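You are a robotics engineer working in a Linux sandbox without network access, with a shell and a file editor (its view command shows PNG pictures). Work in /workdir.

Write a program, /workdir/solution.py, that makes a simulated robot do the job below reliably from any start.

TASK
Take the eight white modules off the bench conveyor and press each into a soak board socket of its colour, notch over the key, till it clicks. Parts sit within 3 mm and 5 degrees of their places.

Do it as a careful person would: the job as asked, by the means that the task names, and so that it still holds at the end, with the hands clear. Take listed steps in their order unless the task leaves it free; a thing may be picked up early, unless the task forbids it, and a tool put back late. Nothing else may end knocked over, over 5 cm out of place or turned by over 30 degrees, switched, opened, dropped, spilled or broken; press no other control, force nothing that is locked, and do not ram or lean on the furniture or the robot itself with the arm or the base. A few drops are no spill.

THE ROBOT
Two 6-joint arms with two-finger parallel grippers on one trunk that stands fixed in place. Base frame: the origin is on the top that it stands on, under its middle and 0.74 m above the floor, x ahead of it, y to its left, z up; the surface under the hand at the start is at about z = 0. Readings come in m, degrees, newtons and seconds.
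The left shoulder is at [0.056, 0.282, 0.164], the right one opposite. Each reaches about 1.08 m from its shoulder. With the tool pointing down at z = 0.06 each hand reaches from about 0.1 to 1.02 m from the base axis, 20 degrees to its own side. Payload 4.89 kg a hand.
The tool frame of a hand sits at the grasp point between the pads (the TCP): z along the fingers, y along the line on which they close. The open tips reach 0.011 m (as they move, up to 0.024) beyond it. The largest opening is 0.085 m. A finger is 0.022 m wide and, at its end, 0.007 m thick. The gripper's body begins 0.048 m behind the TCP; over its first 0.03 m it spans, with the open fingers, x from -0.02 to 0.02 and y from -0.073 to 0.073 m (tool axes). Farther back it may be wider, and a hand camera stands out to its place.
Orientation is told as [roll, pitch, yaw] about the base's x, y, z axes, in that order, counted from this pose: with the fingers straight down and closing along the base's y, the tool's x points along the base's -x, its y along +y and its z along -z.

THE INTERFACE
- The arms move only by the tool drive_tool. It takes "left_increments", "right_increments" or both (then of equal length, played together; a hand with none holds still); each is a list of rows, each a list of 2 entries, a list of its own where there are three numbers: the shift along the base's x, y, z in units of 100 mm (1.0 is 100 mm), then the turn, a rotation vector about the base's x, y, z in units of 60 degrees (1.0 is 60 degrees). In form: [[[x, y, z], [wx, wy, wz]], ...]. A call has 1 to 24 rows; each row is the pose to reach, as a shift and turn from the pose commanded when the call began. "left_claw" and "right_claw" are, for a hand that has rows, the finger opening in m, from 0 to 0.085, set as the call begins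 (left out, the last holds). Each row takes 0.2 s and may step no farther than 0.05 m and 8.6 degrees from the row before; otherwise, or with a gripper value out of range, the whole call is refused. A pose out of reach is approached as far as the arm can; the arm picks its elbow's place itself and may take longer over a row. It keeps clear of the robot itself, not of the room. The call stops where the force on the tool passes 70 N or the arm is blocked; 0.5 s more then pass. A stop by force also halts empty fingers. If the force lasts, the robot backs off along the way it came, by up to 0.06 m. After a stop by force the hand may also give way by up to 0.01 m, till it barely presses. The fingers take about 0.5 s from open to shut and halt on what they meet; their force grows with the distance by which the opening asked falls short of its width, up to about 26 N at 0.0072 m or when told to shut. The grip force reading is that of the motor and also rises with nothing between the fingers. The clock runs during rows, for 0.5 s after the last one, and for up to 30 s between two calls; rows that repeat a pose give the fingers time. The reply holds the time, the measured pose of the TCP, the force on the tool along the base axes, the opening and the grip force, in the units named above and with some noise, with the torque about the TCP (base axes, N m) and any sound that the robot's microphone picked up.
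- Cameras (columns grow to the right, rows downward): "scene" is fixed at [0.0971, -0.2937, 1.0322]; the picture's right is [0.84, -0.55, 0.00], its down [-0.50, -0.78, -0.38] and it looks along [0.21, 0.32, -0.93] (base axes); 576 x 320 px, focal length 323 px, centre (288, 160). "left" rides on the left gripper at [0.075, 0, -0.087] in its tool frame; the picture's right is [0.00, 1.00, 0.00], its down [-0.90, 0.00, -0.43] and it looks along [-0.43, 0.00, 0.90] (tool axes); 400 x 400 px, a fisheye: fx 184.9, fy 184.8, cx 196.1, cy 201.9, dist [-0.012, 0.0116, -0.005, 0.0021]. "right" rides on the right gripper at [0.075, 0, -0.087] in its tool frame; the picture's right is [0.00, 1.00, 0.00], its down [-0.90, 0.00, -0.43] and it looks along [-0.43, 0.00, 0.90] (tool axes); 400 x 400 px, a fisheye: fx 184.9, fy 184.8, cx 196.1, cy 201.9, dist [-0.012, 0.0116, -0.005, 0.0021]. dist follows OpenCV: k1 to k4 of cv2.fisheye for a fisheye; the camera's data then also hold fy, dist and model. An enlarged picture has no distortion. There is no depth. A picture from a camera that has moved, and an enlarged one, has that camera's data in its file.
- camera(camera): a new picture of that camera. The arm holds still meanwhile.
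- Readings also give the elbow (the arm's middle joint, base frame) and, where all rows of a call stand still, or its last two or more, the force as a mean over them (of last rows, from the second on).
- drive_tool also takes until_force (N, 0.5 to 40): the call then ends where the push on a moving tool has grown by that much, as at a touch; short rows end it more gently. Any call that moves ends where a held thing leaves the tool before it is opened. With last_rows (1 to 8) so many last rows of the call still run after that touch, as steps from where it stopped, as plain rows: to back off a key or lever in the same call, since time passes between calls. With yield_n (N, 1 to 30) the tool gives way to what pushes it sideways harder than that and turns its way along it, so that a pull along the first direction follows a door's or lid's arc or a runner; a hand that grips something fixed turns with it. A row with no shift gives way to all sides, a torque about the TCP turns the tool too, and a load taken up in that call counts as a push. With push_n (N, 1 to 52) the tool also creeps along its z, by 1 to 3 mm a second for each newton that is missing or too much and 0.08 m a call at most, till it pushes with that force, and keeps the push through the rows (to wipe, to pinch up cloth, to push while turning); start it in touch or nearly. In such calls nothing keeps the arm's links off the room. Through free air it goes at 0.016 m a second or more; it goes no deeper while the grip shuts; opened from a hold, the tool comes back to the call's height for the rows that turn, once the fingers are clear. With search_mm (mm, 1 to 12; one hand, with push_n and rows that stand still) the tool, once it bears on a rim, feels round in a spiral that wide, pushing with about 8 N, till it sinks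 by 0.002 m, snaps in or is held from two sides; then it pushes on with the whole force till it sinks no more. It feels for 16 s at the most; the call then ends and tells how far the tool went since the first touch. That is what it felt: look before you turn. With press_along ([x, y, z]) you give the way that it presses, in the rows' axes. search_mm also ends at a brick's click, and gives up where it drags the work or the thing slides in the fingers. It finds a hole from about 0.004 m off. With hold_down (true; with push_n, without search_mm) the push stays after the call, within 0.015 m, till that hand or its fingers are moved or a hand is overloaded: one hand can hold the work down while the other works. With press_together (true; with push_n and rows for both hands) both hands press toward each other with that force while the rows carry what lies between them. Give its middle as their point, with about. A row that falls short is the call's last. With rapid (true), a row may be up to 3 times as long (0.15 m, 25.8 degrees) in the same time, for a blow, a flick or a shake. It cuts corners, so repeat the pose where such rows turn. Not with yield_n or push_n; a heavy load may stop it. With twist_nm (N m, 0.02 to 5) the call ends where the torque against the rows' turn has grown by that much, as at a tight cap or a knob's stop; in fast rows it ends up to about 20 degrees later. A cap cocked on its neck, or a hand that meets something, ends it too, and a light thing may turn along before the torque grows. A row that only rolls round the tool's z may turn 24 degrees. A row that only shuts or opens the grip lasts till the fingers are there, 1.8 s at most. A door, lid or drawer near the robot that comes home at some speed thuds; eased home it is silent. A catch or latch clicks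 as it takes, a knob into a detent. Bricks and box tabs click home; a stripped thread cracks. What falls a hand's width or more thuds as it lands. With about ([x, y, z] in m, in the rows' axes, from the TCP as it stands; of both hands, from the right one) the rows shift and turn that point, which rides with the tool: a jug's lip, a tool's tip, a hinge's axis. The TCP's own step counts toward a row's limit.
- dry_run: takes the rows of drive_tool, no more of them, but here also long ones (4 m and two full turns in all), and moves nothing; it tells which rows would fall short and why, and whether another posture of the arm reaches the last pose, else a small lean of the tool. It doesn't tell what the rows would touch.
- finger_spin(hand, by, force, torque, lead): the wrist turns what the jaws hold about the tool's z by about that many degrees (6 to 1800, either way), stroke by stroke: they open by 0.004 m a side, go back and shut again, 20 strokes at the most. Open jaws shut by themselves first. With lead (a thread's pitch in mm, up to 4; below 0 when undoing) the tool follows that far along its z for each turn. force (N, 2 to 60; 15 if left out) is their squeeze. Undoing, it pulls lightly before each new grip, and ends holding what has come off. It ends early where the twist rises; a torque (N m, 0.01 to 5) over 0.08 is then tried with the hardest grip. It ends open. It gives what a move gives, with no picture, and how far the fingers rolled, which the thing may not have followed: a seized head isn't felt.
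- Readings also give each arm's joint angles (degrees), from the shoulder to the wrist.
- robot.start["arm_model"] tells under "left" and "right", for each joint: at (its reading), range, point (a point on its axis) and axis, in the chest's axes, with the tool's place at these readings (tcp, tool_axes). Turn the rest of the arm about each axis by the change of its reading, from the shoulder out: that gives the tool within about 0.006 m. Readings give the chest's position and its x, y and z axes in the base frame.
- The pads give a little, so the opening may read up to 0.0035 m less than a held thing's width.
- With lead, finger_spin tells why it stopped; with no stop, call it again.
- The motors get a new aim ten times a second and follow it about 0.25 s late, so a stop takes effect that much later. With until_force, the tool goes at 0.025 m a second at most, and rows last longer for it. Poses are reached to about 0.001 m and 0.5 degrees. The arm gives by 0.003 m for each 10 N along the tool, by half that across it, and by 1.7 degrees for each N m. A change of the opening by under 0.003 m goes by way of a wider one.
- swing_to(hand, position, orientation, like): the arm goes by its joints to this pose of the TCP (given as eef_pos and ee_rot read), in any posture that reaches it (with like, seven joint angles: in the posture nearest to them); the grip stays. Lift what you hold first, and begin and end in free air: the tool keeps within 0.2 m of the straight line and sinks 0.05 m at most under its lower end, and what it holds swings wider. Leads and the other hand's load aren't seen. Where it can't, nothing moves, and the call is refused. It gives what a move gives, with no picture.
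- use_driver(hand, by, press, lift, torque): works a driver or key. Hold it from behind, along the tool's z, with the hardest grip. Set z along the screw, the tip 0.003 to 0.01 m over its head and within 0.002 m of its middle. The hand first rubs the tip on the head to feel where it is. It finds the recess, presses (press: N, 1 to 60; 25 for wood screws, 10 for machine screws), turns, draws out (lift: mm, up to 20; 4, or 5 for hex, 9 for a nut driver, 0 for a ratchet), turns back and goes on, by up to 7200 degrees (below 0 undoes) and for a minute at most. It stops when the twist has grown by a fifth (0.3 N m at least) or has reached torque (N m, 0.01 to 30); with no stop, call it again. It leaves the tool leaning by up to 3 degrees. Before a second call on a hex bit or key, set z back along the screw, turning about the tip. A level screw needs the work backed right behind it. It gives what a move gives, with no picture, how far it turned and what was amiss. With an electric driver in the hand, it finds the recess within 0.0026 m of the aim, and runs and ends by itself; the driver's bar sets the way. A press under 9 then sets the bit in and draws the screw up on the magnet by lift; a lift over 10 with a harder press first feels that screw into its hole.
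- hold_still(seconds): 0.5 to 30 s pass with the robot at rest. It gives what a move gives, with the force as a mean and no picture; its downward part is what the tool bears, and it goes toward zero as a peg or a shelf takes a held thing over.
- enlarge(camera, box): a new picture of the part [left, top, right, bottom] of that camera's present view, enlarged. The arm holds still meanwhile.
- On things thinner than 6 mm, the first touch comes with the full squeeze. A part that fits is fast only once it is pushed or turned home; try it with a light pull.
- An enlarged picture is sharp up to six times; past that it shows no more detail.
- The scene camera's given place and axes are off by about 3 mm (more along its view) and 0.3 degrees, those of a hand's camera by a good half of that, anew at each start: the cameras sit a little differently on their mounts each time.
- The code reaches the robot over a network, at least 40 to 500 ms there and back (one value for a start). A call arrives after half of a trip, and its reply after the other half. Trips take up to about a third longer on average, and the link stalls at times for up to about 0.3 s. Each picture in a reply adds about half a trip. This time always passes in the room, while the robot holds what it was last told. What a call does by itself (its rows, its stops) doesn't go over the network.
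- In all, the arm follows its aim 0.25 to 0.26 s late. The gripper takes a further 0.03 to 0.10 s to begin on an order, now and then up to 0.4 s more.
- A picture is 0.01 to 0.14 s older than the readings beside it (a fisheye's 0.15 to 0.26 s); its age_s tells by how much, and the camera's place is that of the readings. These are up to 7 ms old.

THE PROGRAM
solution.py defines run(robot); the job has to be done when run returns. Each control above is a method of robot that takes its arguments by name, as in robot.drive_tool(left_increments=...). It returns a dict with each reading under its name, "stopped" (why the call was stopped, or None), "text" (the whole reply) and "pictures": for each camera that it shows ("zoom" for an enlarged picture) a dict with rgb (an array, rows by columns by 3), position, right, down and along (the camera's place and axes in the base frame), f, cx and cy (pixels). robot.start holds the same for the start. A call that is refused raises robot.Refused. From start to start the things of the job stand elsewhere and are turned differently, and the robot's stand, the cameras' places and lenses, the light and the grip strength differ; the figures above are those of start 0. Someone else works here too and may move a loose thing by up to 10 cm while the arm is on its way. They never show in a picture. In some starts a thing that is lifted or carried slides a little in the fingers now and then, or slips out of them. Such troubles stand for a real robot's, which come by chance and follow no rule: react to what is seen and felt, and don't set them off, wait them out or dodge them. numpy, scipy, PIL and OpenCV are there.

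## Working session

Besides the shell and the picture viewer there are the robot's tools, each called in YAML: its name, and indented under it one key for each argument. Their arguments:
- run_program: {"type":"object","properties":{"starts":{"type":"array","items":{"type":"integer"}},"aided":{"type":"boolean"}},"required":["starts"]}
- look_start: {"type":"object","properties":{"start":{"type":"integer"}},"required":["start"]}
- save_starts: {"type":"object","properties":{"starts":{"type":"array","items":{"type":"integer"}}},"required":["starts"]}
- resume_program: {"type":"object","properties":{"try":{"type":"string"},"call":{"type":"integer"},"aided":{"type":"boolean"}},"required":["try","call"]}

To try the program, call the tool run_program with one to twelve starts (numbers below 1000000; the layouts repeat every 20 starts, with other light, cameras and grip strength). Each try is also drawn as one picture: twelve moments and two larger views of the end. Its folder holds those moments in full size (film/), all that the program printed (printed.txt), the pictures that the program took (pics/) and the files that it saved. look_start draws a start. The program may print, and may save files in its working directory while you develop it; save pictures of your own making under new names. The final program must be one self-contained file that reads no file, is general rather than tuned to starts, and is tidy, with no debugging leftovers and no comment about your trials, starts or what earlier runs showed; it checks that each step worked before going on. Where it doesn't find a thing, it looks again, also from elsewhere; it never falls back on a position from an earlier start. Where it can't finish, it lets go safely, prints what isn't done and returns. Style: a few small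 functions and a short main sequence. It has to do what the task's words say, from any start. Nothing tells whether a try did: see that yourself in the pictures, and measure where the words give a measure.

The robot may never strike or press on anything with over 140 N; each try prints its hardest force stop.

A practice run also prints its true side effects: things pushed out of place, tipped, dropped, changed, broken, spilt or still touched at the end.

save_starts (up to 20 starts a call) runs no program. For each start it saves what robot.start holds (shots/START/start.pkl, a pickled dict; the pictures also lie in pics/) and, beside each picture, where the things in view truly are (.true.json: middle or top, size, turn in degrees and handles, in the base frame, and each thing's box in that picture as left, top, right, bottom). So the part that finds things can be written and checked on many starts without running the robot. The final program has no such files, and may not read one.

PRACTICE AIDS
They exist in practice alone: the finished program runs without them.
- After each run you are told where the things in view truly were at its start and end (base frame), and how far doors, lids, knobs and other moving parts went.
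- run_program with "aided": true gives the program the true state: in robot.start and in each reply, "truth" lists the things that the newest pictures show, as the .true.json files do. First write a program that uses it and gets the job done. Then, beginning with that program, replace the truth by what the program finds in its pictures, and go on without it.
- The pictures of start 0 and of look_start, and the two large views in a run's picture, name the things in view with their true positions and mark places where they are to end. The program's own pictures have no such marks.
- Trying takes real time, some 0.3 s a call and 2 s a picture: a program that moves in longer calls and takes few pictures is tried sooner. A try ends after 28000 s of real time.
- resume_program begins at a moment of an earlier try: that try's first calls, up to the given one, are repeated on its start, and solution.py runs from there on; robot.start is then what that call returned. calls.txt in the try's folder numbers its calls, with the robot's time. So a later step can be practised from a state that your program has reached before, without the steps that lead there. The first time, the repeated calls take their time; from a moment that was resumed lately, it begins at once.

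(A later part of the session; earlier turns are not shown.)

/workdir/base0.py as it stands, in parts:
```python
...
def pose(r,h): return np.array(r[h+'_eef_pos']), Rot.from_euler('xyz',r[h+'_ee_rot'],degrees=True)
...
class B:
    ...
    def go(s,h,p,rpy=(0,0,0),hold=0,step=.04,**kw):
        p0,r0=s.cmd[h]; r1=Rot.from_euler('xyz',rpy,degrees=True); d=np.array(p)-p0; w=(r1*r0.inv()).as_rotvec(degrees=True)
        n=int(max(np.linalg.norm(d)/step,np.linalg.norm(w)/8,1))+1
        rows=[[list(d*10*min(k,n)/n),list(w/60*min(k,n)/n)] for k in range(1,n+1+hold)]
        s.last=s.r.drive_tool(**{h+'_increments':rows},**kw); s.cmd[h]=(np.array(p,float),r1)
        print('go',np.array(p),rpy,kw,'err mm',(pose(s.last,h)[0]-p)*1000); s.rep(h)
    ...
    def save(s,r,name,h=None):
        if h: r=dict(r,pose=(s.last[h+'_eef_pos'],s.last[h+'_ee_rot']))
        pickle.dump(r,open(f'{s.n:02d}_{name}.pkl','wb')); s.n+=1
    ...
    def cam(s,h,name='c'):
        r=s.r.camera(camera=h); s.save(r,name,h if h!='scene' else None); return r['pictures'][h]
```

View /workdir/v/a.png

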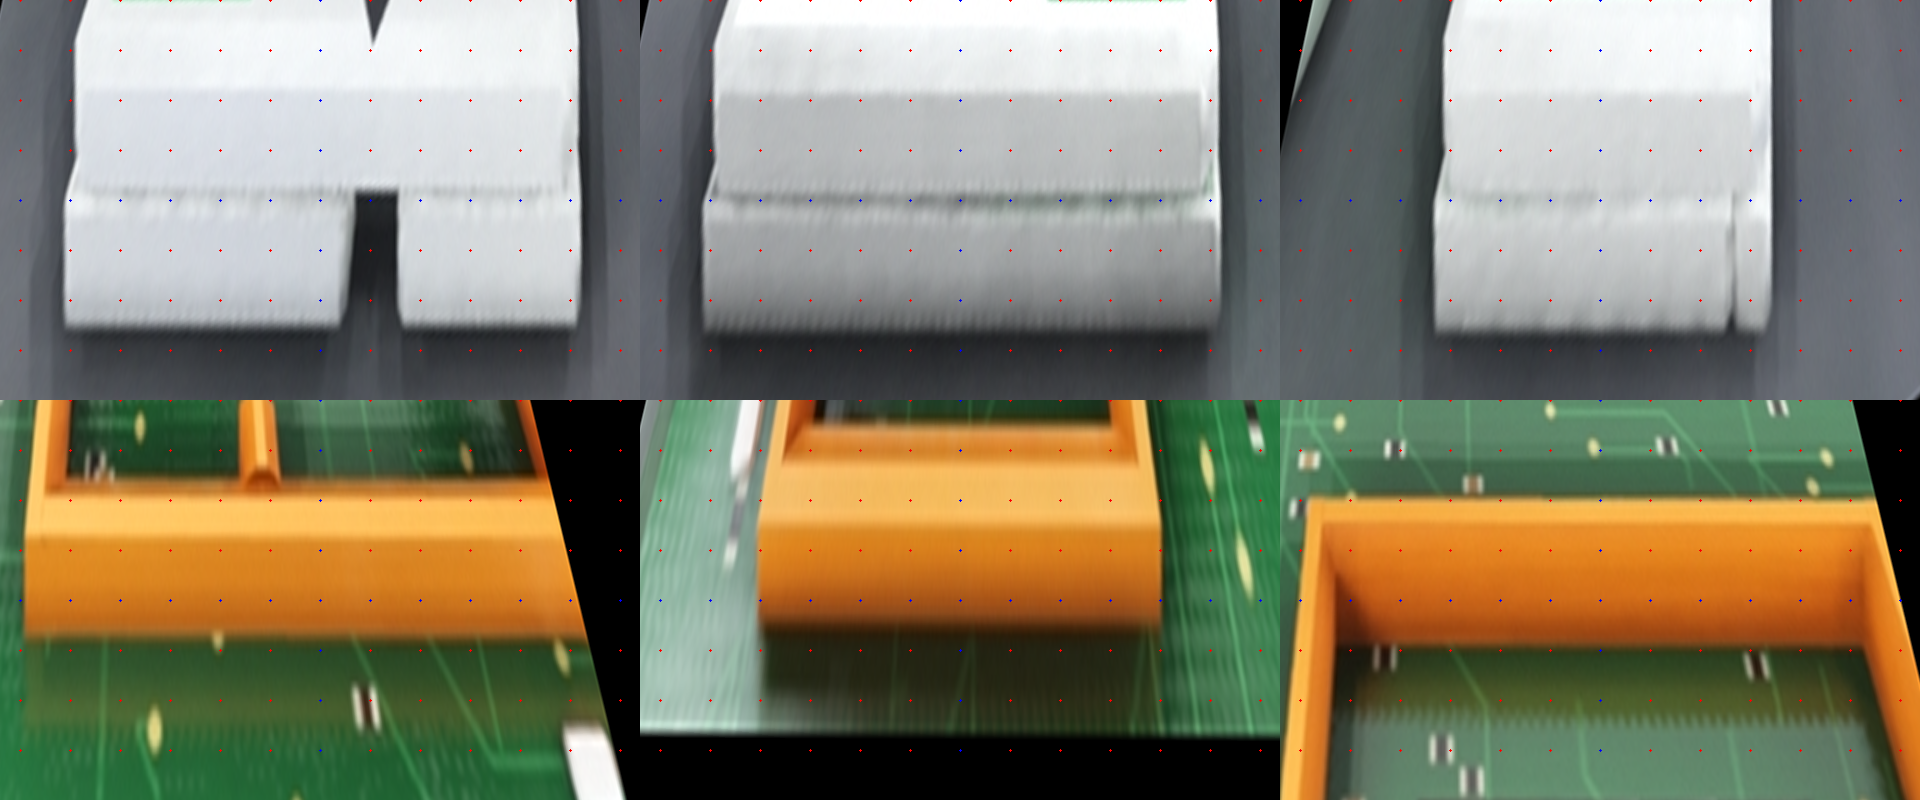

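```bash
cd /workdir; cat > truth.py <<'EOF'
import json,numpy as np
def mods(i):
    th={}
    for c in ('scene','left','right'):
        for t in json.load(open(f'/workdir/shots/{i%20}/pics/000_{c}.true.json'))['things']:
            if t['name'].startswith('plug'): th[tuple(t['centre'])]=t
    return list(th.values())
if __name__=='__main__':
    def sd(t,P):
        a=np.radians(t['yaw']);R=np.array([[np.cos(a),-np.sin(a)],[np.sin(a),np.cos(a)]]);q=np.abs((P-t['centre'][:2])@R)-[.026,.017]
        return np.linalg.norm(np.maximum(q,0),axis=1)+np.minimum(q.max(1),0)
    def clear(t,others,s=0):
        a=np.radians(t['yaw']);R=np.array([[np.cos(a),-np.sin(a)],[np.sin(a),np.cos(a)]])
        P=np.array([[x+s,sg*y] for x in np.linspace(-.011,.011,8) for y in (.021,.025,.029) for sg in(1,-1)])@R.T+t['centre'][:2]
        return min([sd(o,P).min() for o in others]+[1])
    for i in range(20):
        M=mods(i); allc=sorted(round(clear(t,[o for o in M if o is not t])*1000) for t in M); out=[]
        while M:
            c=[clear(t,[o for o in M if o is not t]) for t in M];k=int(np.argmax(c));out.append(round(c[k]*1000));M.pop(k)
        print(i,allc,min(out))
EOF
python3 truth.py
cat > e4.py <<'EOF'
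def run(robot):
    b=B(robot)
    for hh in('left','right'):
        p=pose(b.last,hh)[0]; b.go(hh,[p[0],p[1],.38])
    b.go('left',[.5,.5,.42]); b.go('right',[.32,0,.3]); b.go('right',[.32,0,.14])
    def dry(h,p,yaw):
        rows=[[list((np.array([p[0],p[1],z])-b.cmd[h][0])*10),[0,0,yaw/60]] for z in(.135,p[2])]
        t=robot.dry_run(**{h+'_increments':rows})['text']
        return '.' if t.startswith('every') else 'O' if 'other arm' in t else 'B' if 'body' in t else 'J' if 'joint' in t else '?'
    def table(h,pts):
        for p in pts: print(h,p,' '.join(dry(h,p,y) for y in(-170,-135,-90,-45,0,45,90,135,170)))
    for p in ([0,0,.3],[-.05,0,.3],[.05,0,.1],[.05,0,.2]):
        print(p,robot.dry_run(right_increments=[[list((np.array(p)-b.cmd['right'][0])*10),[0,0,0]]])['text'])
    table('right',[[.213,.44,.083],[.217,.387,.083],[.237,.474,.083],[.286,.447,.083],[.355,.387,.083],[.22,.3,.083],[.248,-.29,.06],[.248,-.33,.06],[.248,-.363,.06],[.248,-.42,.06],[.32,-.42,.06]])
    b.go('right',[.32,-.2,.38]); b.go('right',[.5,-.5,.42]); b.go('left',[.32,.1,.42]); b.go('left',[.32,0,.14])
    table('left',[[.213,.44,.083],[.237,.474,.083],[.248,.464,.083],[.286,.447,.083],[.329,.485,.083],[.22,.3,.083],[.248,-.363,.06],[.248,-.42,.06],[.248,-.45,.06],[.32,-.42,.06]])
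    b.go('left',[.3,0,.3],[0,35,0]); b.cam('left');b.cam('scene')
EOF
cat base0.py e4.py > solution.py
```

```text
0 [6, 9, 11, 15, 16, 20, 22, 27] 11
1 [11, 14, 14, 23, 30, 31, 39, 50] 14
2 [23, 24, 26, 30, 31, 35, 45, 74] 26
3 [14, 19, 19, 21, 24, 28, 31, 47] 19
4 [12, 22, 24, 27, 34, 36, 45, 66] 22
5 [11, 24, 25, 29, 38, 41, 51, 70] 24
6 [10, 11, 13, 20, 31, 36, 37, 41] 20
7 [6, 7, 12, 22, 23, 34, 38, 53] 7
8 [11, 12, 20, 26, 32, 33, 36, 39] 20
9 [5, 19, 27, 27, 29, 29, 31, 52] 29
10 [9, 22, 23, 23, 30, 33, 33, 53] 23
11 [19, 22, 34, 34, 37, 39, 42, 46] 37
12 [10, 13, 15, 24, 26, 29, 32, 65] 26
13 [18, 19, 26, 26, 27, 31, 38, 48] 26
14 [13, 16, 19, 27, 30, 32, 42, 48] 19
15 [18, 18, 19, 25, 27, 27, 30, 31] 19
16 [16, 17, 20, 22, 30, 31, 43, 61] 17
17 [4, 5, 24, 29, 33, 35, 38, 45] 5
18 [16, 17, 18, 25, 26, 27, 38, 40] 18
19 [14, 22, 27, 29, 31, 33, 33, 55] 27
```

run_program:
  starts: [1]

```text
start 1: the program ran to its end; ended at 61 s after 205 calls; force stops 0; side effects: none; picture: runs/005_start1/film.png
truly, at the start (base frame, m): plug-in module middle [0.274, 0.082, 0.061], turned -101.0 degrees; plug-in module middle [0.283, 0.374, 0.061], turned 77.0 degrees; plug-in module middle [0.235, -0.012, 0.062], turned -48.0 degrees; plug-in module middle [0.275, 0.151, 0.061], turned 17.0 degrees; plug-in module middle [0.36, 0.194, 0.063], turned 149.0 degrees; plug-in module middle [0.313, 0.29, 0.061], turned 0.0 degrees; plug-in module middle [0.273, 0.23, 0.061], turned 2.0 degrees; plug-in module middle [0.314, -0.003, 0.061], turned 103.0 degrees; leaflet middle [0.581, -0.089, 0.133], turned -81.0 degrees
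truly, at the end (base frame, m): plug-in module middle [0.274, 0.082, 0.061], turned -101.0 degrees; plug-in module middle [0.283, 0.374, 0.061], turned 77.0 degrees; plug-in module middle [0.235, -0.012, 0.062], turned -48.0 degrees; plug-in module middle [0.275, 0.151, 0.061], turned 17.0 degrees; plug-in module middle [0.36, 0.194, 0.063], turned 149.0 degrees; plug-in module middle [0.313, 0.29, 0.061], turned 0.0 degrees; plug-in module middle [0.273, 0.23, 0.061], turned 2.0 degrees; plug-in module middle [0.314, -0.003, 0.061], turned 103.0 degrees; leaflet middle [0.581, -0.089, 0.133], turned -81.0 degrees
t by 0.041 m and 0.0 degrees; no clear posture reaches the last pose from here; it does with the tool turned by [-30.0, 0.0, 0.0] degrees about the base axes)
[0.05, 0, 0.2] right hand would fall short: row 1 (row 1: the arm would meet the robot's body; short by 0.019 m and 0.0 degrees; no clear posture reaches the last pose from here; it does with the tool turned by [-11.0, 11.0, 0.0] degrees about the base axes)
right [0.213, 0.44, 0.083] O O O O O O O O O
right [0.217, 0.387, 0.083] O O O O O O O O O
right [0.237, 0.474, 0.083] O O O O O O O O O
right [0.286, 0.447, 0.083] J J . . . . . . .
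right [0.355, 0.387, 0.083] J J . . . . . . .
right [0.22, 0.3, 0.083] J O O O O O O O O
right [0.248, -0.29, 0.06] . . . . . . . . .
right [0.248, -0.33, 0.06] B B B B B B B B J
right [0.248, -0.363, 0.06] B B B B B B B B J
right [0.248, -0.42, 0.06] B B B B B B B J J
right [0.32, -0.42, 0.06] . . . . . . . . J
go [ 0.32 -0.2   0.38] (0, 0, 0) {} err mm [-0.4 -0.9 -0.7]
t=31.4 right p=[0.3196, -0.2009, 0.3793] rot=[0.3, -0.1, 0.0] F=[0.6, -0.5, -0.6] T=[0.0, 0.02, 0.0] w=0.0851 g=0.1 q=[16.8, -24.3, 0.0, 104.1, 80.0, 89.8, 16.8] stop=None
go [ 0.5  -0.5   0.42] (0, 0, 0) {} err mm [-0.1 -0.6 -2. ]
t=33.9 right p=[0.4999, -0.5006, 0.418] rot=[0.2, 0.1, 0.0] F=[0.6, -0.7, -0.6] T=[0.02, 0.01, 0.01] w=0.0851 g=0.1 q=[-27.9, -7.8, 0.0, 86.7, 78.8, 89.9, -27.9] stop=None
go [0.32 0.1  0.42] (0, 0, 0) {} err mm [ 0.6 -0.7 -0.2]
t=37.0 left p=[0.3206, 0.0993, 0.4198] rot=[0.1, 0.0, 0.0] F=[0.1, 0.1, 0.4] T=[-0.01, 0.04, 0.04] w=0.0851 g=0.0 q=[32.1, -12.5, 0.0, 90.3, 77.8, 90.1, 32.1] stop=None
go [0.32 0.   0.14] (0, 0, 0) {} err mm [-1.7 -1.2  0.5]
t=39.3 left p=[0.3183, -0.0012, 0.1405] rot=[0.1, 0.0, 0.0] F=[-0.5, 0.3, 0.0] T=[0.01, -0.01, -0.02] w=0.0851 g=0.1 q=[42.8, 5.6, 0.0, 115.8, 121.3, 90.1, 42.8] stop=None
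left [0.213, 0.44, 0.083] B B B B B B B B B
left [0.237, 0.474, 0.083] J J B B B B B B B
left [0.248, 0.464, 0.083] J J B B B B B B B
left [0.286, 0.447, 0.083] J J . . . . . . .
left [0.329, 0.485, 0.083] J J . . . . . . .
left [0.22, 0.3, 0.083] . . B . B B B B .
left [0.248, -0.363, 0.06] . O O O O O O O J
left [0.248, -0.42, 0.06] O O O O O O O O O
left [0.248, -0.45, 0.06] O O O O O O O O O
left [0.32, -0.42, 0.06] . . . . . . . J J
go [0.3 0.  0.3] [0, 35, 0] {} err mm [-0.3  0.1  0.3]
t=60.1 left p=[0.2997, 0.0001, 0.3003] rot=[-0.2, 34.8, 0.2] F=[0.0, 0.2, 0.7] T=[0.01, -0.02, 0.03] w=0.0851 g=0.1 q=[34.2, 9.6, 0.0, 85.5, 65.3, 71.1, 29.4] stop=None
```

```bash
cd /workdir; cat > e5.py <<'EOF'
def run(robot):
    b=B(robot)
    for hh in('left','right'):
        p=pose(b.last,hh)[0]; b.go(hh,[p[0],p[1],.38])
    def dry(h,p,yaw):
        rows=[[list((np.array([p[0],p[1],z])-b.cmd[h][0])*10),[0,0,yaw/60]] for z in(.13,p[2])]
        t=robot.dry_run(**{h+'_increments':rows})['text']
        return '.' if t.startswith('every') else 'O' if 'other arm' in t else 'B' if 'body' in t else 'J' if 'joint' in t else '?'
    def table(h,pts,Y):
        for p in pts: print('T',h,p,' '.join(dry(h,p,y) for y in Y))
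    b.go('right',[.32,-.1,.36]); b.go('right',[.32,0,.14])
    for park in ([.55,.27,.5],[.45,.2,.55],[.4,.1,.6],[.3,.1,.6],[.3,.2,.6]):
        b.go('left',park); print('T park',park,b.last['left_joint angles'],b.last['left_eef_pos'])
        table('right',[[.213,.44,.083],[.217,.387,.083],[.237,.474,.083],[.248,.464,.083],[.22,.34,.083],[.22,.28,.083],[.35,.387,.083]],(-90,-45,0,45,90,135))
    b.go('left',[.55,.27,.5]); b.go('right',[.32,-.1,.38]); b.go('right',[.55,-.27,.5]); b.go('left',[.32,.1,.38]); b.go('left',[.32,0,.14])
    for park in ([.55,-.27,.5],[.45,-.2,.55],[.4,-.1,.6],[.3,-.1,.6],[.3,-.2,.6]):
        b.go('right',park); print('T park',park,b.last['right_joint angles'],b.last['right_eef_pos'])
        table('left',[[.248,-.3,.06],[.248,-.363,.06],[.248,-.42,.06],[.248,-.45,.06],[.23,-.33,.06],[.23,-.4,.06],[.32,-.42,.06]],(-90,90))
EOF
cat base0.py e5.py > solution.py
```

```text
(no output)
```

run_program:
  starts: [1]
  aided: true

```text
start 1: the program ran to its end; ended at 90 s after 299 calls; force stops 0; side effects: none; picture: runs/006_start1/film.png
truly, at the start (base frame, m): plug-in module middle [0.274, 0.082, 0.061], turned -101.0 degrees; plug-in module middle [0.283, 0.374, 0.061], turned 77.0 degrees; plug-in module middle [0.235, -0.012, 0.062], turned -48.0 degrees; plug-in module middle [0.275, 0.151, 0.061], turned 17.0 degrees; plug-in module middle [0.36, 0.194, 0.063], turned 149.0 degrees; plug-in module middle [0.313, 0.29, 0.061], turned 0.0 degrees; plug-in module middle [0.273, 0.23, 0.061], turned 2.0 degrees; plug-in module middle [0.314, -0.003, 0.061], turned 103.0 degrees; leaflet middle [0.581, -0.089, 0.133], turned -81.0 degrees
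truly, at the end (base frame, m): plug-in module middle [0.274, 0.082, 0.061], turned -101.0 degrees; plug-in module middle [0.283, 0.374, 0.061], turned 77.0 degrees; plug-in module middle [0.235, -0.012, 0.062], turned -48.0 degrees; plug-in module middle [0.275, 0.151, 0.061], turned 17.0 degrees; plug-in module middle [0.36, 0.194, 0.063], turned 149.0 degrees; plug-in module middle [0.313, 0.29, 0.061], turned 0.0 degrees; plug-in module middle [0.273, 0.23, 0.061], turned 2.0 degrees; plug-in module middle [0.314, -0.003, 0.061], turned 103.0 degrees; leaflet middle [0.581, -0.089, 0.133], turned -81.0 degrees
0, 1.8] stop=None
T park [0.55, -0.27, 0.5] [1.8, 4.9, 0.0, 61.9, 66.8, 90.0, 1.8] [0.5526, -0.2705, 0.4993]
T left [0.248, -0.3, 0.06] . .
T left [0.248, -0.363, 0.06] . .
T left [0.248, -0.42, 0.06] . .
T left [0.248, -0.45, 0.06] . .
T left [0.23, -0.33, 0.06] . .
T left [0.23, -0.4, 0.06] . .
T left [0.32, -0.42, 0.06] . .
go [ 0.45 -0.2   0.55] (0, 0, 0) {} err mm [-0.5  0.5 -1.1]
t=73.8 right p=[0.4495, -0.1995, 0.5489] rot=[-0.1, -0.2, 0.0] F=[-0.1, 0.4, 0.1] T=[0.01, -0.02, 0.01] w=0.0851 g=0.1 q=[12.2, -1.2, 0.0, 60.3, 59.2, 90.2, 12.2] stop=None
T park [0.45, -0.2, 0.55] [12.2, -1.2, 0.0, 60.3, 59.2, 90.2, 12.2] [0.4495, -0.1995, 0.5489]
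T left [0.248, -0.3, 0.06] . .
T left [0.248, -0.363, 0.06] . .
T left [0.248, -0.42, 0.06] . .
T left [0.248, -0.45, 0.06] . .
T left [0.23, -0.33, 0.06] . .
T left [0.23, -0.4, 0.06] . .
T left [0.32, -0.42, 0.06] . .
go [ 0.4 -0.1  0.6] (0, 0, 0) {} err mm [-0.7  0.7 -1.6]
t=78.5 right p=[0.3993, -0.0993, 0.5984] rot=[-0.2, -0.2, 0.0] F=[0.0, 0.5, -0.3] T=[-0.01, -0.02, -0.03] w=0.0851 g=0.1 q=[26.8, 6.6, 0.0, 43.0, 49.7, 90.2, 26.9] stop=None
T park [0.4, -0.1, 0.6] [26.8, 6.6, 0.0, 43.0, 49.7, 90.2, 26.9] [0.3993, -0.0993, 0.5984]
T left [0.248, -0.3, 0.06] . .
T left [0.248, -0.363, 0.06] . .
T left [0.248, -0.42, 0.06] . .
T left [0.248, -0.45, 0.06] . .
T left [0.23, -0.33, 0.06] . .
T left [0.23, -0.4, 0.06] . .
T left [0.32, -0.42, 0.06] . .
go [ 0.3 -0.1  0.6] (0, 0, 0) {} err mm [-0.5  0.4 -0.9]
t=82.7 right p=[0.2995, -0.0996, 0.5991] rot=[-0.1, -0.2, 0.0] F=[0.5, 0.3, 0.0] T=[0.01, 0.01, 0.01] w=0.0851 g=0.1 q=[33.7, -3.1, 0.0, 53.0, 50.0, 90.1, 33.7] stop=None
T park [0.3, -0.1, 0.6] [33.7, -3.1, 0.0, 53.0, 50.0, 90.1, 33.7] [0.2995, -0.0996, 0.5991]
T left [0.248, -0.3, 0.06] . .
T left [0.248, -0.363, 0.06] . .
T left [0.248, -0.42, 0.06] . .
T left [0.248, -0.45, 0.06] . .
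T left [0.23, -0.33, 0.06] . .
T left [0.23, -0.4, 0.06] . .
T left [0.32, -0.42, 0.06] . .
go [ 0.3 -0.2  0.6] (0, 0, 0) {} err mm [ 0.5 -1.2  2.2]
t=87.1 right p=[0.3005, -0.2012, 0.6022] rot=[0.3, 0.0, 0.0] F=[-0.7, 0.4, 0.5] T=[0.01, -0.02, 0.01] w=0.0851 g=0.1 q=[17.8, -12.6, 0.0, 60.0, 47.4, 89.7, 17.7] stop=None
T park [0.3, -0.2, 0.6] [17.8, -12.6, 0.0, 60.0, 47.4, 89.7, 17.7] [0.3005, -0.2012, 0.6022]
T left [0.248, -0.3, 0.06] . .
T left [0.248, -0.363, 0.06] . .
T left [0.248, -0.42, 0.06] . .
T left [0.248, -0.45, 0.06] . .
T left [0.23, -0.33, 0.06] . .
T left [0.23, -0.4, 0.06] . .
T left [0.32, -0.42, 0.06] . .
```

```bash
cd /workdir; grep "^T" $(ls -d runs/* | tail -1)/printed.txt
```

```text
T park [0.55, 0.27, 0.5] [1.9, 4.3, 0.0, 62.6, 67.1, 90.1, 2.0] [0.5482, 0.2696, 0.5]
T right [0.213, 0.44, 0.083] O . O O O .
T right [0.217, 0.387, 0.083] . . O . . .
T right [0.237, 0.474, 0.083] J J J J J J
T right [0.248, 0.464, 0.083] . . . . . J
T right [0.22, 0.34, 0.083] . . O . . .
T right [0.22, 0.28, 0.083] . . O . . .
T right [0.35, 0.387, 0.083] . . . . . .
T park [0.45, 0.2, 0.55] [12.3, -1.1, 0.0, 59.7, 58.8, 90.2, 12.3] [0.4491, 0.1988, 0.5511]
T right [0.213, 0.44, 0.083] O . O . O .
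T right [0.217, 0.387, 0.083] . . O . . .
T right [0.237, 0.474, 0.083] J J J J J J
T right [0.248, 0.464, 0.083] . . . . . J
T right [0.22, 0.34, 0.083] . . . . . .
T right [0.22, 0.28, 0.083] . . . . . .
T right [0.35, 0.387, 0.083] . . . . . .
T park [0.4, 0.1, 0.6] [26.9, 6.7, 0.0, 43.0, 49.7, 90.2, 26.9] [0.3996, 0.0984, 0.5981]
T right [0.213, 0.44, 0.083] O . O . O .
T right [0.217, 0.387, 0.083] . . O . . .
T right [0.237, 0.474, 0.083] J J J J J J
T right [0.248, 0.464, 0.083] . . . . . J
T right [0.22, 0.34, 0.083] . . . . . .
T right [0.22, 0.28, 0.083] . . . . . .
T right [0.35, 0.387, 0.083] . . . . . .
T park [0.3, 0.1, 0.6] [33.6, -3.1, 0.0, 52.9, 50.0, 90.1, 33.6] [0.3003, 0.0998, 0.5994]
T right [0.213, 0.44, 0.083] O . O . O .
T right [0.217, 0.387, 0.083] . . O . . .
T right [0.237, 0.474, 0.083] J J J J J J
T right [0.248, 0.464, 0.083] . . . . . J
T right [0.22, 0.34, 0.083] . . . . . .
T right [0.22, 0.28, 0.083] . . . . . .
T right [0.35, 0.387, 0.083] . . . . . .
T park [0.3, 0.2, 0.6] [18.1, -12.9, 0.0, 60.4, 47.7, 89.7, 18.1] [0.2987, 0.1998, 0.6008]
T right [0.213, 0.44, 0.083] O . O . O .
T right [0.217, 0.387, 0.083] . . O . . .
T right [0.237, 0.474, 0.083] J J J J J J
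T right [0.248, 0.464, 0.083] . . . . . J
T right [0.22, 0.34, 0.083] . . . . . .
T right [0.22, 0.28, 0.083] . . . . . .
T right [0.35, 0.387, 0.083] . . . . . .
T park [0.55, -0.27, 0.5] [1.8, 4.9, 0.0, 61.9, 66.8, 90.0, 1.8] [0.5526, -0.2705, 0.4993]
T left [0.248, -0.3, 0.06] . .
T left [0.248, -0.363, 0.06] . .
T left [0.248, -0.42, 0.06] . .
T left [0.248, -0.45, 0.06] . .
T left [0.23, -0.33, 0.06] . .
T left [0.23, -0.4, 0.06] . .
T left [0.32, -0.42, 0.06] . .
T park [0.45, -0.2, 0.55] [12.2, -1.2, 0.0, 60.3, 59.2, 90.2, 12.2] [0.4495, -0.1995, 0.5489]
T left [0.248, -0.3, 0.06] . .
T left [0.248, -0.363, 0.06] . .
T left [0.248, -0.42, 0.06] . .
T left [0.248, -0.45, 0.06] . .
T left [0.23, -0.33, 0.06] . .
T left [0.23, -0.4, 0.06] . .
T left [0.32, -0.42, 0.06] . .
T park [0.4, -0.1, 0.6] [26.8, 6.6, 0.0, 43.0, 49.7, 90.2, 26.9] [0.3993, -0.0993, 0.5984]
T left [0.248, -0.3, 0.06] . .
T left [0.248, -0.363, 0.06] . .
T left [0.248, -0.42, 0.06] . .
T left [0.248, -0.45, 0.06] . .
T left [0.23, -0.33, 0.06] . .
T left [0.23, -0.4, 0.06] . .
T left [0.32, -0.42, 0.06] . .
T park [0.3, -0.1, 0.6] [33.7, -3.1, 0.0, 53.0, 50.0, 90.1, 33.7] [0.2995, -0.0996, 0.5991]
T left [0.248, -0.3, 0.06] . .
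T left [0.248, -0.363, 0.06] . .
T left [0.248, -0.42, 0.06] . .
T left [0.248, -0.45, 0.06] . .
T left [0.23, -0.33, 0.06] . .
T left [0.23, -0.4, 0.06] . .
T left [0.32, -0.42, 0.06] . .
T park [0.3, -0.2, 0.6] [17.8, -12.6, 0.0, 60.0, 47.4, 89.7, 17.7] [0.3005, -0.2012, 0.6022]
T left [0.248, -0.3, 0.06] . .
T left [0.248, -0.363, 0.06] . .
T left [0.248, -0.42, 0.06] . .
T left [0.248, -0.45, 0.06] . .
T left [0.23, -0.33, 0.06] . .
T left [0.23, -0.4, 0.06] . .
T left [0.32, -0.42, 0.06] . .
```

```bash
cd /workdir; cat > part1.py <<'EOF'
"""Load the soak board: take each module off the conveyor and press it into a socket of its colour."""
from collections import namedtuple

import cv2
import numpy as np
from scipy.ndimage import map_coordinates
from scipy.optimize import least_squares
from scipy.spatial.transform import Rotation

# A module's frame sits in the middle of its top face: the colour patch toward -x, the notch toward -y.
HALF = np.array([0.026, 0.017])
HEIGHT = 0.026
BEVEL = 0.002
PATCH_MIDDLE, PATCH_HALF = np.array([-0.0155, 0.0]), np.array([0.0075, 0.014])
HUES = {"orange": 30, "green": 138, "blue": 218, "purple": 278}

# A socket's frame sits in the middle of its floor, with the key toward -y.
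RIM_HALF, RIM_HEIGHT = np.array([0.028, 0.019]), 0.010
PINS = np.array([[0.005 * i - 0.0125, 0.005, 0.0005] for i in range(6)])
BOARD_Z, BELT_Z = 0.0255, 0.048

Part = namedtuple("Part", "colour pose")


# ---------------------------------------------------------------- poses

def frame(position=(0, 0, 0), yaw=0.0, pitch=0.0):
    pose = np.eye(4)
    pose[:3, :3] = Rotation.from_euler("ZY", [yaw, pitch], degrees=True).as_matrix()
    pose[:3, 3] = position
    return pose


def nudge(pose, step):
    """The pose shifted by step[:3] and turned by the rotation vector step[3:], in its own axes."""
    change = np.eye(4)
    change[:3, :3], change[:3, 3] = Rotation.from_rotvec(step[3:]).as_matrix(), step[:3]
    return pose @ change


def place(pose, points):
    return np.asarray(points) @ pose[:3, :3].T + pose[:3, 3]


def yaw_of(pose):
    return np.degrees(np.arctan2(pose[1, 0], pose[0, 0]))


def tilt_of(pose):
    return np.degrees(np.arccos(np.clip(pose[2, 2], -1, 1)))


def rectangle(half, count, z=0.0, span=1.0):
    """Points along the four sides of a rectangle, and their outward directions."""
    normals = np.repeat([[1, 0], [-1, 0], [0, 1], [0, -1]], count, axis=0)
    along = np.tile(np.linspace(-span, span, count), 4)[:, None] * np.abs(normals[:, ::-1])
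    return np.c_[(normals + along) * half, np.full(4 * count, z)], np.c_[normals, np.zeros(4 * count)]


# ---------------------------------------------------------------- pictures

class View:
    """A picture and its camera; mount corrects the camera's given place, in the camera's axes."""

    def __init__(self, picture, mount=np.zeros(6)):
        self.picture, self.rgb = picture, picture["rgb"]
        given = np.eye(4)
        given[:3] = np.array([picture[key] for key in ("right", "down", "along", "position")]).T
        self.pose = nudge(given, mount)
        self.position = self.pose[:3, 3]

    def pixels(self, points):
        lens = self.picture
        local = (np.asarray(points) - self.position) @ self.pose[:3, :3]
        if "dist" in lens:
            radius = np.hypot(local[..., 0], local[..., 1]) + 1e-12
            angle = np.arctan2(radius, local[..., 2])
            scale = angle * np.polyval([*lens["dist"][::-1], 1], angle ** 2) / radius
        else:
            scale = 1 / np.maximum(local[..., 2], 1e-6)
        return local[..., :2] * scale[..., None] * [lens["f"], lens.get("fy", lens["f"])] + [lens["cx"], lens["cy"]]

    def flatten(self, plane, half, step):
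        """The picture laid onto the xy plane of a frame, and the frame's points under its pixels."""
        x, y = (np.arange(-round(h / step), round(h / step) + 1) * step for h in half)
        points = np.stack([*np.meshgrid(x, y), np.zeros((len(y), len(x)))], axis=-1)
        pixels = self.pixels(place(plane, points)).astype(np.float32)
        return cv2.remap(self.rgb, pixels, None, cv2.INTER_LINEAR), points


def sample(image, pixels):
    return map_coordinates(image, [pixels[..., 1], pixels[..., 0]], output=float, order=1, mode="nearest")


def colour_strength(rgb, colour):
    """How strongly each pixel shows this colour, from 0 to 1."""
    hue, saturation, value = cv2.split(cv2.cvtColor(rgb.astype(np.float32) / 255, cv2.COLOR_RGB2HSV))
    return saturation * value * (np.abs(hue - HUES[colour]) < 27) * (saturation > 0.22)


# ---------------------------------------------------------------- finding modules

def module_edges(pose, eye):
    """Points on the patch's border and on the outline seen from eye, each with its way out of the white."""
    patch, inward = rectangle(PATCH_HALF, 12, span=0.8)
    patch[:, :2] += PATCH_MIDDLE
    outline, outward = rectangle(HALF, 12, -BEVEL, span=0.8)
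    to_eye = place(np.linalg.inv(pose), eye) - outline
    beyond = (to_eye * outward).sum(axis=1)
    outline[beyond > 0, 2] = -HEIGHT
    hidden_bevel = -beyond > to_eye[:, 2]
    outline[hidden_bevel] += ([0, 0, 1] - outward[hidden_bevel]) * BEVEL
    return np.r_[patch, outline], np.r_[-inward, outward]


def find_edges(view, white, points, ways, reach):
    """Where the white falls off near each point: the pixel, the direction across the edge, and whether it is clear."""
    start = view.pixels(points)
    across = view.pixels(points + 0.001 * ways) - start
    size = np.linalg.norm(across, axis=1, keepdims=True)
    spacing = np.maximum(size * reach * 1000, 2.0) / 20
    across /= size
    profile = sample(white, start[:, None] + np.arange(-20, 21)[:, None] * (across * spacing)[:, None])
    fall = np.maximum(profile[:, :-1] - profile[:, 1:], 0)
    steps = np.arange(-19.5, 20)
    peak = steps[np.argmax(fall * np.exp(-(steps / 25) ** 2), axis=1)]
    fall *= np.abs(steps - peak[:, None]) * spacing < 2.0
    offset = (fall ** 2 * steps).sum(axis=1) / ((fall ** 2).sum(axis=1) + 1e-9)
    return start + offset[:, None] * spacing * across, across, fall.sum(axis=1) > 20


def fit_module(view, guess, leeway):
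    """Fit the module's edges to the picture; leeway is the expected error of the guess, axis by axis.
    Gives the pose and the shares of the patch's border and of the outline that agree with it."""
    white, step = view.rgb.min(axis=2), np.zeros(6)
    for reach, count in ((0.0025, 48), (0.0025, 96), (0.002, 96), (0.001, 96), (0.0007, 96)):
        pose = nudge(guess, step)
        points, ways = (a[:count] for a in module_edges(pose, view.position))
        tangents = np.cross(ways, [0, 0, 1])
        found, across, clear = find_edges(view, white, place(pose, points), ways @ pose[:3, :3].T, reach)
        along = view.pixels(place(pose, points + 0.001 * tangents)) - view.pixels(place(pose, points))
        normal = along[:, ::-1] * [1, -1] / np.linalg.norm(along, axis=1, keepdims=True)

        def misses(step):
            return ((view.pixels(place(nudge(guess, step), points)) - found) * normal).sum(axis=1)

        step = least_squares(lambda s: np.r_[misses(s)[clear], s / leeway], step, loss="cauchy", f_scale=0.7,
                             x_scale=leeway, max_nfev=12).x
    agrees = clear & (np.abs(misses(step)) < 1.2)
    return nudge(guess, step), agrees[:48].mean(), agrees[48:].mean()


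def patch_guesses(view, plane, half, step):
    """Rough module poses, parallel to the plane, from the colour patches that show on it."""
    flat, points = view.flatten(plane, half, step)
    white = view.rgb.min(axis=2)
    for colour in HUES:
        mask = (colour_strength(flat, colour) > 0.2).astype(np.uint8)
        for contour in cv2.findContours(mask, cv2.RETR_LIST, cv2.CHAIN_APPROX_NONE)[0]:
            middle, sides, angle = cv2.minAreaRect(contour)
            short, long = np.sort(sides) * step + step / 2
            scale = long / (2 * PATCH_HALF[1])
            if not (0.5 < scale < 1.4 and 1.3 < long / short < 3.2 and cv2.contourArea(contour) > 0.65 * np.prod(sides)):
                continue
            seen = place(plane, points[0, 0] + [middle[0] * step, middle[1] * step, 0])
            poses = []
            for turn in (0, 180):
                pose = plane @ frame(yaw=angle + turn + 90 * (sides[0] > sides[1]))
                pose[:3, 3] = view.position + (seen - view.position) / scale
                poses.append(pose @ frame([-PATCH_MIDDLE[0], 0, 0]))
            label = rectangle([0.020, 0.013], 9)[0] * [0.5, 1, 1] + [0.011, 0, 0]
            yield Part(colour, max(poses, key=lambda p: sample(white, view.pixels(place(p, label))).mean()))


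def find_modules(view, plane, half, step, leeway):
    """The modules that the picture shows around the origin of a plane near their tops."""
    found = []
    for colour, guess in patch_guesses(view, plane, half, step):
        pose, border, outline = fit_module(view, guess, np.array(leeway))
        if border > 0.7 and outline > 0.2:
            found.append(Part(colour, pose))
    return found
EOF
cat > t1.py <<'EOF'
from part1 import *
import pickle,glob,time,truth
from PIL import Image
np.set_printoptions(precision=2,suppress=True,linewidth=150)
def draw(v,ms,sc=2):
    im=cv2.resize(v.rgb,None,fx=sc,fy=sc,interpolation=cv2.INTER_CUBIC)
    for m in ms:
        for p in v.pixels(place(m.pose,module_edges(m.pose,v.position)[0])): cv2.circle(im,tuple(int(round(a)) for a in (p+.5)*sc-.5),1,(255,0,0),-1)
    return im
def cmp(m,T):
    c=place(m.pose,[0,0,-.013]); t=min(T,key=lambda t:np.linalg.norm(c-t['centre']))
    return f"{m.colour:7s} {c*1000} err {(c-t['centre'])*1000} yaw {(yaw_of(m.pose)-t['yaw']+180)%360-180:.1f} tilt {tilt_of(m.pose):.1f}/{t['tilt']}"
if __name__=='__main__':
    T=truth.mods(0); ims=[]
    for f in ['002_start0/01_left','002_start0/03_right','002_start0/05_left']:
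        v=View(list(pickle.load(open(f'runs/{f}.pkl','rb'))['pictures'].values())[0]); t=time.time()
        ms=find_modules(v,frame([.3,v.position[1],.074]),[.2,.3],.001,[.01,.01,.01,.05,.05,.2]); print(f,time.time()-t)
        for m in ms: print(cmp(m,T))
        ims.append(draw(v,ms,1.5))
    for f in sorted(glob.glob('runs/003_start0/*_m.pkl')):
        v=View(list(pickle.load(open(f,'rb'))['pictures'].values())[0]); t=time.time()
        ms=find_modules(v,frame([.283,.2,.074]),[.06,.06],.0004,[.01,.01,.01,.3,.3,.2]); print(f,time.time()-t)
        for m in ms: print(cmp(m,T))
    for f in sorted(glob.glob('runs/004_start0/*_held.pkl')+glob.glob('runs/004_start0/*_in.pkl')):
        d=pickle.load(open(f,'rb'));v=View(d['pictures']['zoom']); t=time.time()
        ms=find_modules(v,frame(np.array(d['pose'][0])-[0,0,.008]),[.08,.08],.0004,[.01,.01,.01,.3,.3,.2]); print(f,time.time()-t)
        tool=frame(d['pose'][0],d['pose'][1][2])
        for m in ms: h=np.linalg.inv(tool)@m.pose; print(cmp(m,d['truth']),'| held',h[:3,3]*1000,Rotation.from_matrix(h[:3,:3]).as_euler('xyz',degrees=True))
        ims.append(draw(v,ms,1.5))
    ims+=[ims[0]*0]*(-len(ims)%4)
    Image.fromarray(np.vstack([np.hstack(ims[i:i+4]) for i in range(0,len(ims),4)])).save('v/a.png')
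EOF
python3 t1.py
```

```text
002_start0/01_left 0.30545926094055176
orange  [238.68 374.27  58.97] err [-2.32  3.27 -2.03] yaw -0.3 tilt 1.2/0
orange  [310.45 355.36  59.57] err [-1.55  2.36 -1.43] yaw 0.3 tilt 0.4/0
green   [281.79 202.3   59.4 ] err [-1.21  1.3  -1.6 ] yaw -0.1 tilt 1.6/0
green   [329.58 100.08  59.9 ] err [-0.42  0.08 -2.1 ] yaw 0.1 tilt 3.9/2
green   [310.71   4.43 110.98] err [-34.29 -32.57  47.98] yaw -64.1 tilt 9.3/3
blue    [260.89 268.08  58.58] err [-2.11  2.08 -2.42] yaw 0.2 tilt 0.1/0
blue    [249.34 111.06  56.88] err [-2.66 -0.94 -4.12] yaw 0.2 tilt 2.0/0
purple  [344.47  36.4   60.13] err [-0.53 -0.6  -2.87] yaw -0.2 tilt 3.7/3
purple  [268.5   32.59  57.  ] err [-1.5  -2.41 -4.  ] yaw 0.2 tilt 2.3/0
002_start0/03_right 0.12910842895507812
purple  [345.93  37.92  59.76] err [ 0.93  0.92 -3.24] yaw 0.5 tilt 3.8/3
purple  [270.65  35.84  58.66] err [ 0.65  0.84 -2.34] yaw -0.3 tilt 3.3/0
002_start0/05_left 0.2365255355834961
orange  [239.69 375.19  59.28] err [-1.31  4.19 -1.72] yaw 0.0 tilt 0.2/0
orange  [311.37 356.37  59.48] err [-0.63  3.37 -1.52] yaw 0.2 tilt 0.3/0
green   [282.31 203.58  60.59] err [-0.69  2.58 -0.41] yaw -0.1 tilt 0.6/0
green   [329.97 101.11  60.43] err [-0.03  1.11 -1.57] yaw -0.5 tilt 2.7/2
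blue    [262.03 268.39  60.5 ] err [-0.97  2.39 -0.5 ] yaw 0.4 tilt 1.0/0
blue    [251.11 113.73  60.06] err [-0.89  1.73 -0.94] yaw 0.1 tilt 0.7/0
purple  [345.36  37.34  60.68] err [ 0.36  0.34 -2.32] yaw -0.7 tilt 3.5/3
purple  [269.51  36.28  60.1 ] err [-0.49  1.28 -0.9 ] yaw -0.6 tilt 2.4/0
runs/003_start0/06_m.pkl 0.03161025047302246
green   [284.01 201.04  59.35] err [ 1.01  0.04 -1.65] yaw -0.3 tilt 0.1/0
runs/003_start0/07_m.pkl 0.03329300880432129
green   [283.97 200.81  58.77] err [ 0.97 -0.19 -2.23] yaw -0.3 tilt 0.2/0
runs/003_start0/08_m.pkl 0.033762454986572266
green   [283.15 202.41  59.67] err [ 0.15  1.41 -1.33] yaw -0.3 tilt 0.2/0
runs/003_start0/09_m.pkl 0.03531336784362793
green   [283.43 202.53  59.45] err [ 0.43  1.53 -1.55] yaw -0.3 tilt 0.1/0
runs/003_start0/10_m.pkl 0.03405618667602539
green   [282.28 200.43  59.55] err [-0.72 -0.57 -1.45] yaw -0.3 tilt 0.3/0
runs/003_start0/11_m.pkl 0.036273956298828125
green   [282.29 200.34  59.2 ] err [-0.71 -0.66 -1.8 ] yaw -0.2 tilt 0.5/0
runs/004_start0/02_held.pkl 0.04446291923522949
purple  [304.14  43.41  99.82] err [31.14  7.41 -2.18] yaw 179.9 tilt 1.0/0 | held [ 33.62  -0.5  -12.39] [ 0.95 -0.15  0.  ]
runs/004_start0/04_held.pkl 0.04821300506591797
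purple  [ 247.54 -135.88   55.34] err [ 0.54  1.12 -1.66] yaw -0.4 tilt 0.6/1 | held [  2.64  -0.08 -12.26] [ -0.64  -0.08 179.7 ]
runs/004_start0/06_in.pkl 0.04466533660888672
purple  [ 249.88 -134.17   46.95] err [-0.12  1.83 -2.05] yaw -0.3 tilt 0.5/0 | held [ 2.68 -0.07 -1.45] [ -0.43   0.21 179.83]
runs/004_start0/08_in.pkl 0.05254387855529785
purple  [ 249.01 -138.83   45.81] err [ 0.01  1.17 -2.19] yaw -0.6 tilt 19.1/19 | held [ -0.77  -8.53 -55.4 ] [ -15.65   11.07 -174.42]
runs/004_start0/11_held.pkl 0.04707622528076172
purple  [345.21  34.99 100.84] err [ 0.21 -1.01 -2.16] yaw 0.1 tilt 3.4/3 | held [ 0.59 -1.28 -0.88] [ 0.5  -3.4  -0.11]
runs/004_start0/13_held.pkl 0.04094409942626953
purple  [ 314.91 -292.38   54.02] err [-1.09 -1.38 -1.98] yaw 0.1 tilt 3.4/3 | held [ 1.62 -1.78 -0.9 ] [ 0.82 -3.32 -0.02]
runs/004_start0/15_in.pkl 0.04252910614013672
purple  [ 319.38 -291.4    45.85] err [-1.62 -1.4  -2.15] yaw -0.3 tilt 4.6/5 | held [ 0.96 -1.25  0.01] [-0.75 -4.58 -0.42]
runs/004_start0/17_in.pkl 0.04891228675842285
purple  [ 320.46 -290.19   43.46] err [-1.54 -1.19 -1.54] yaw -0.5 tilt 12.5/13 | held [  0.59   1.6  -53.85] [ -4.49 -11.64  -0.6 ]
```

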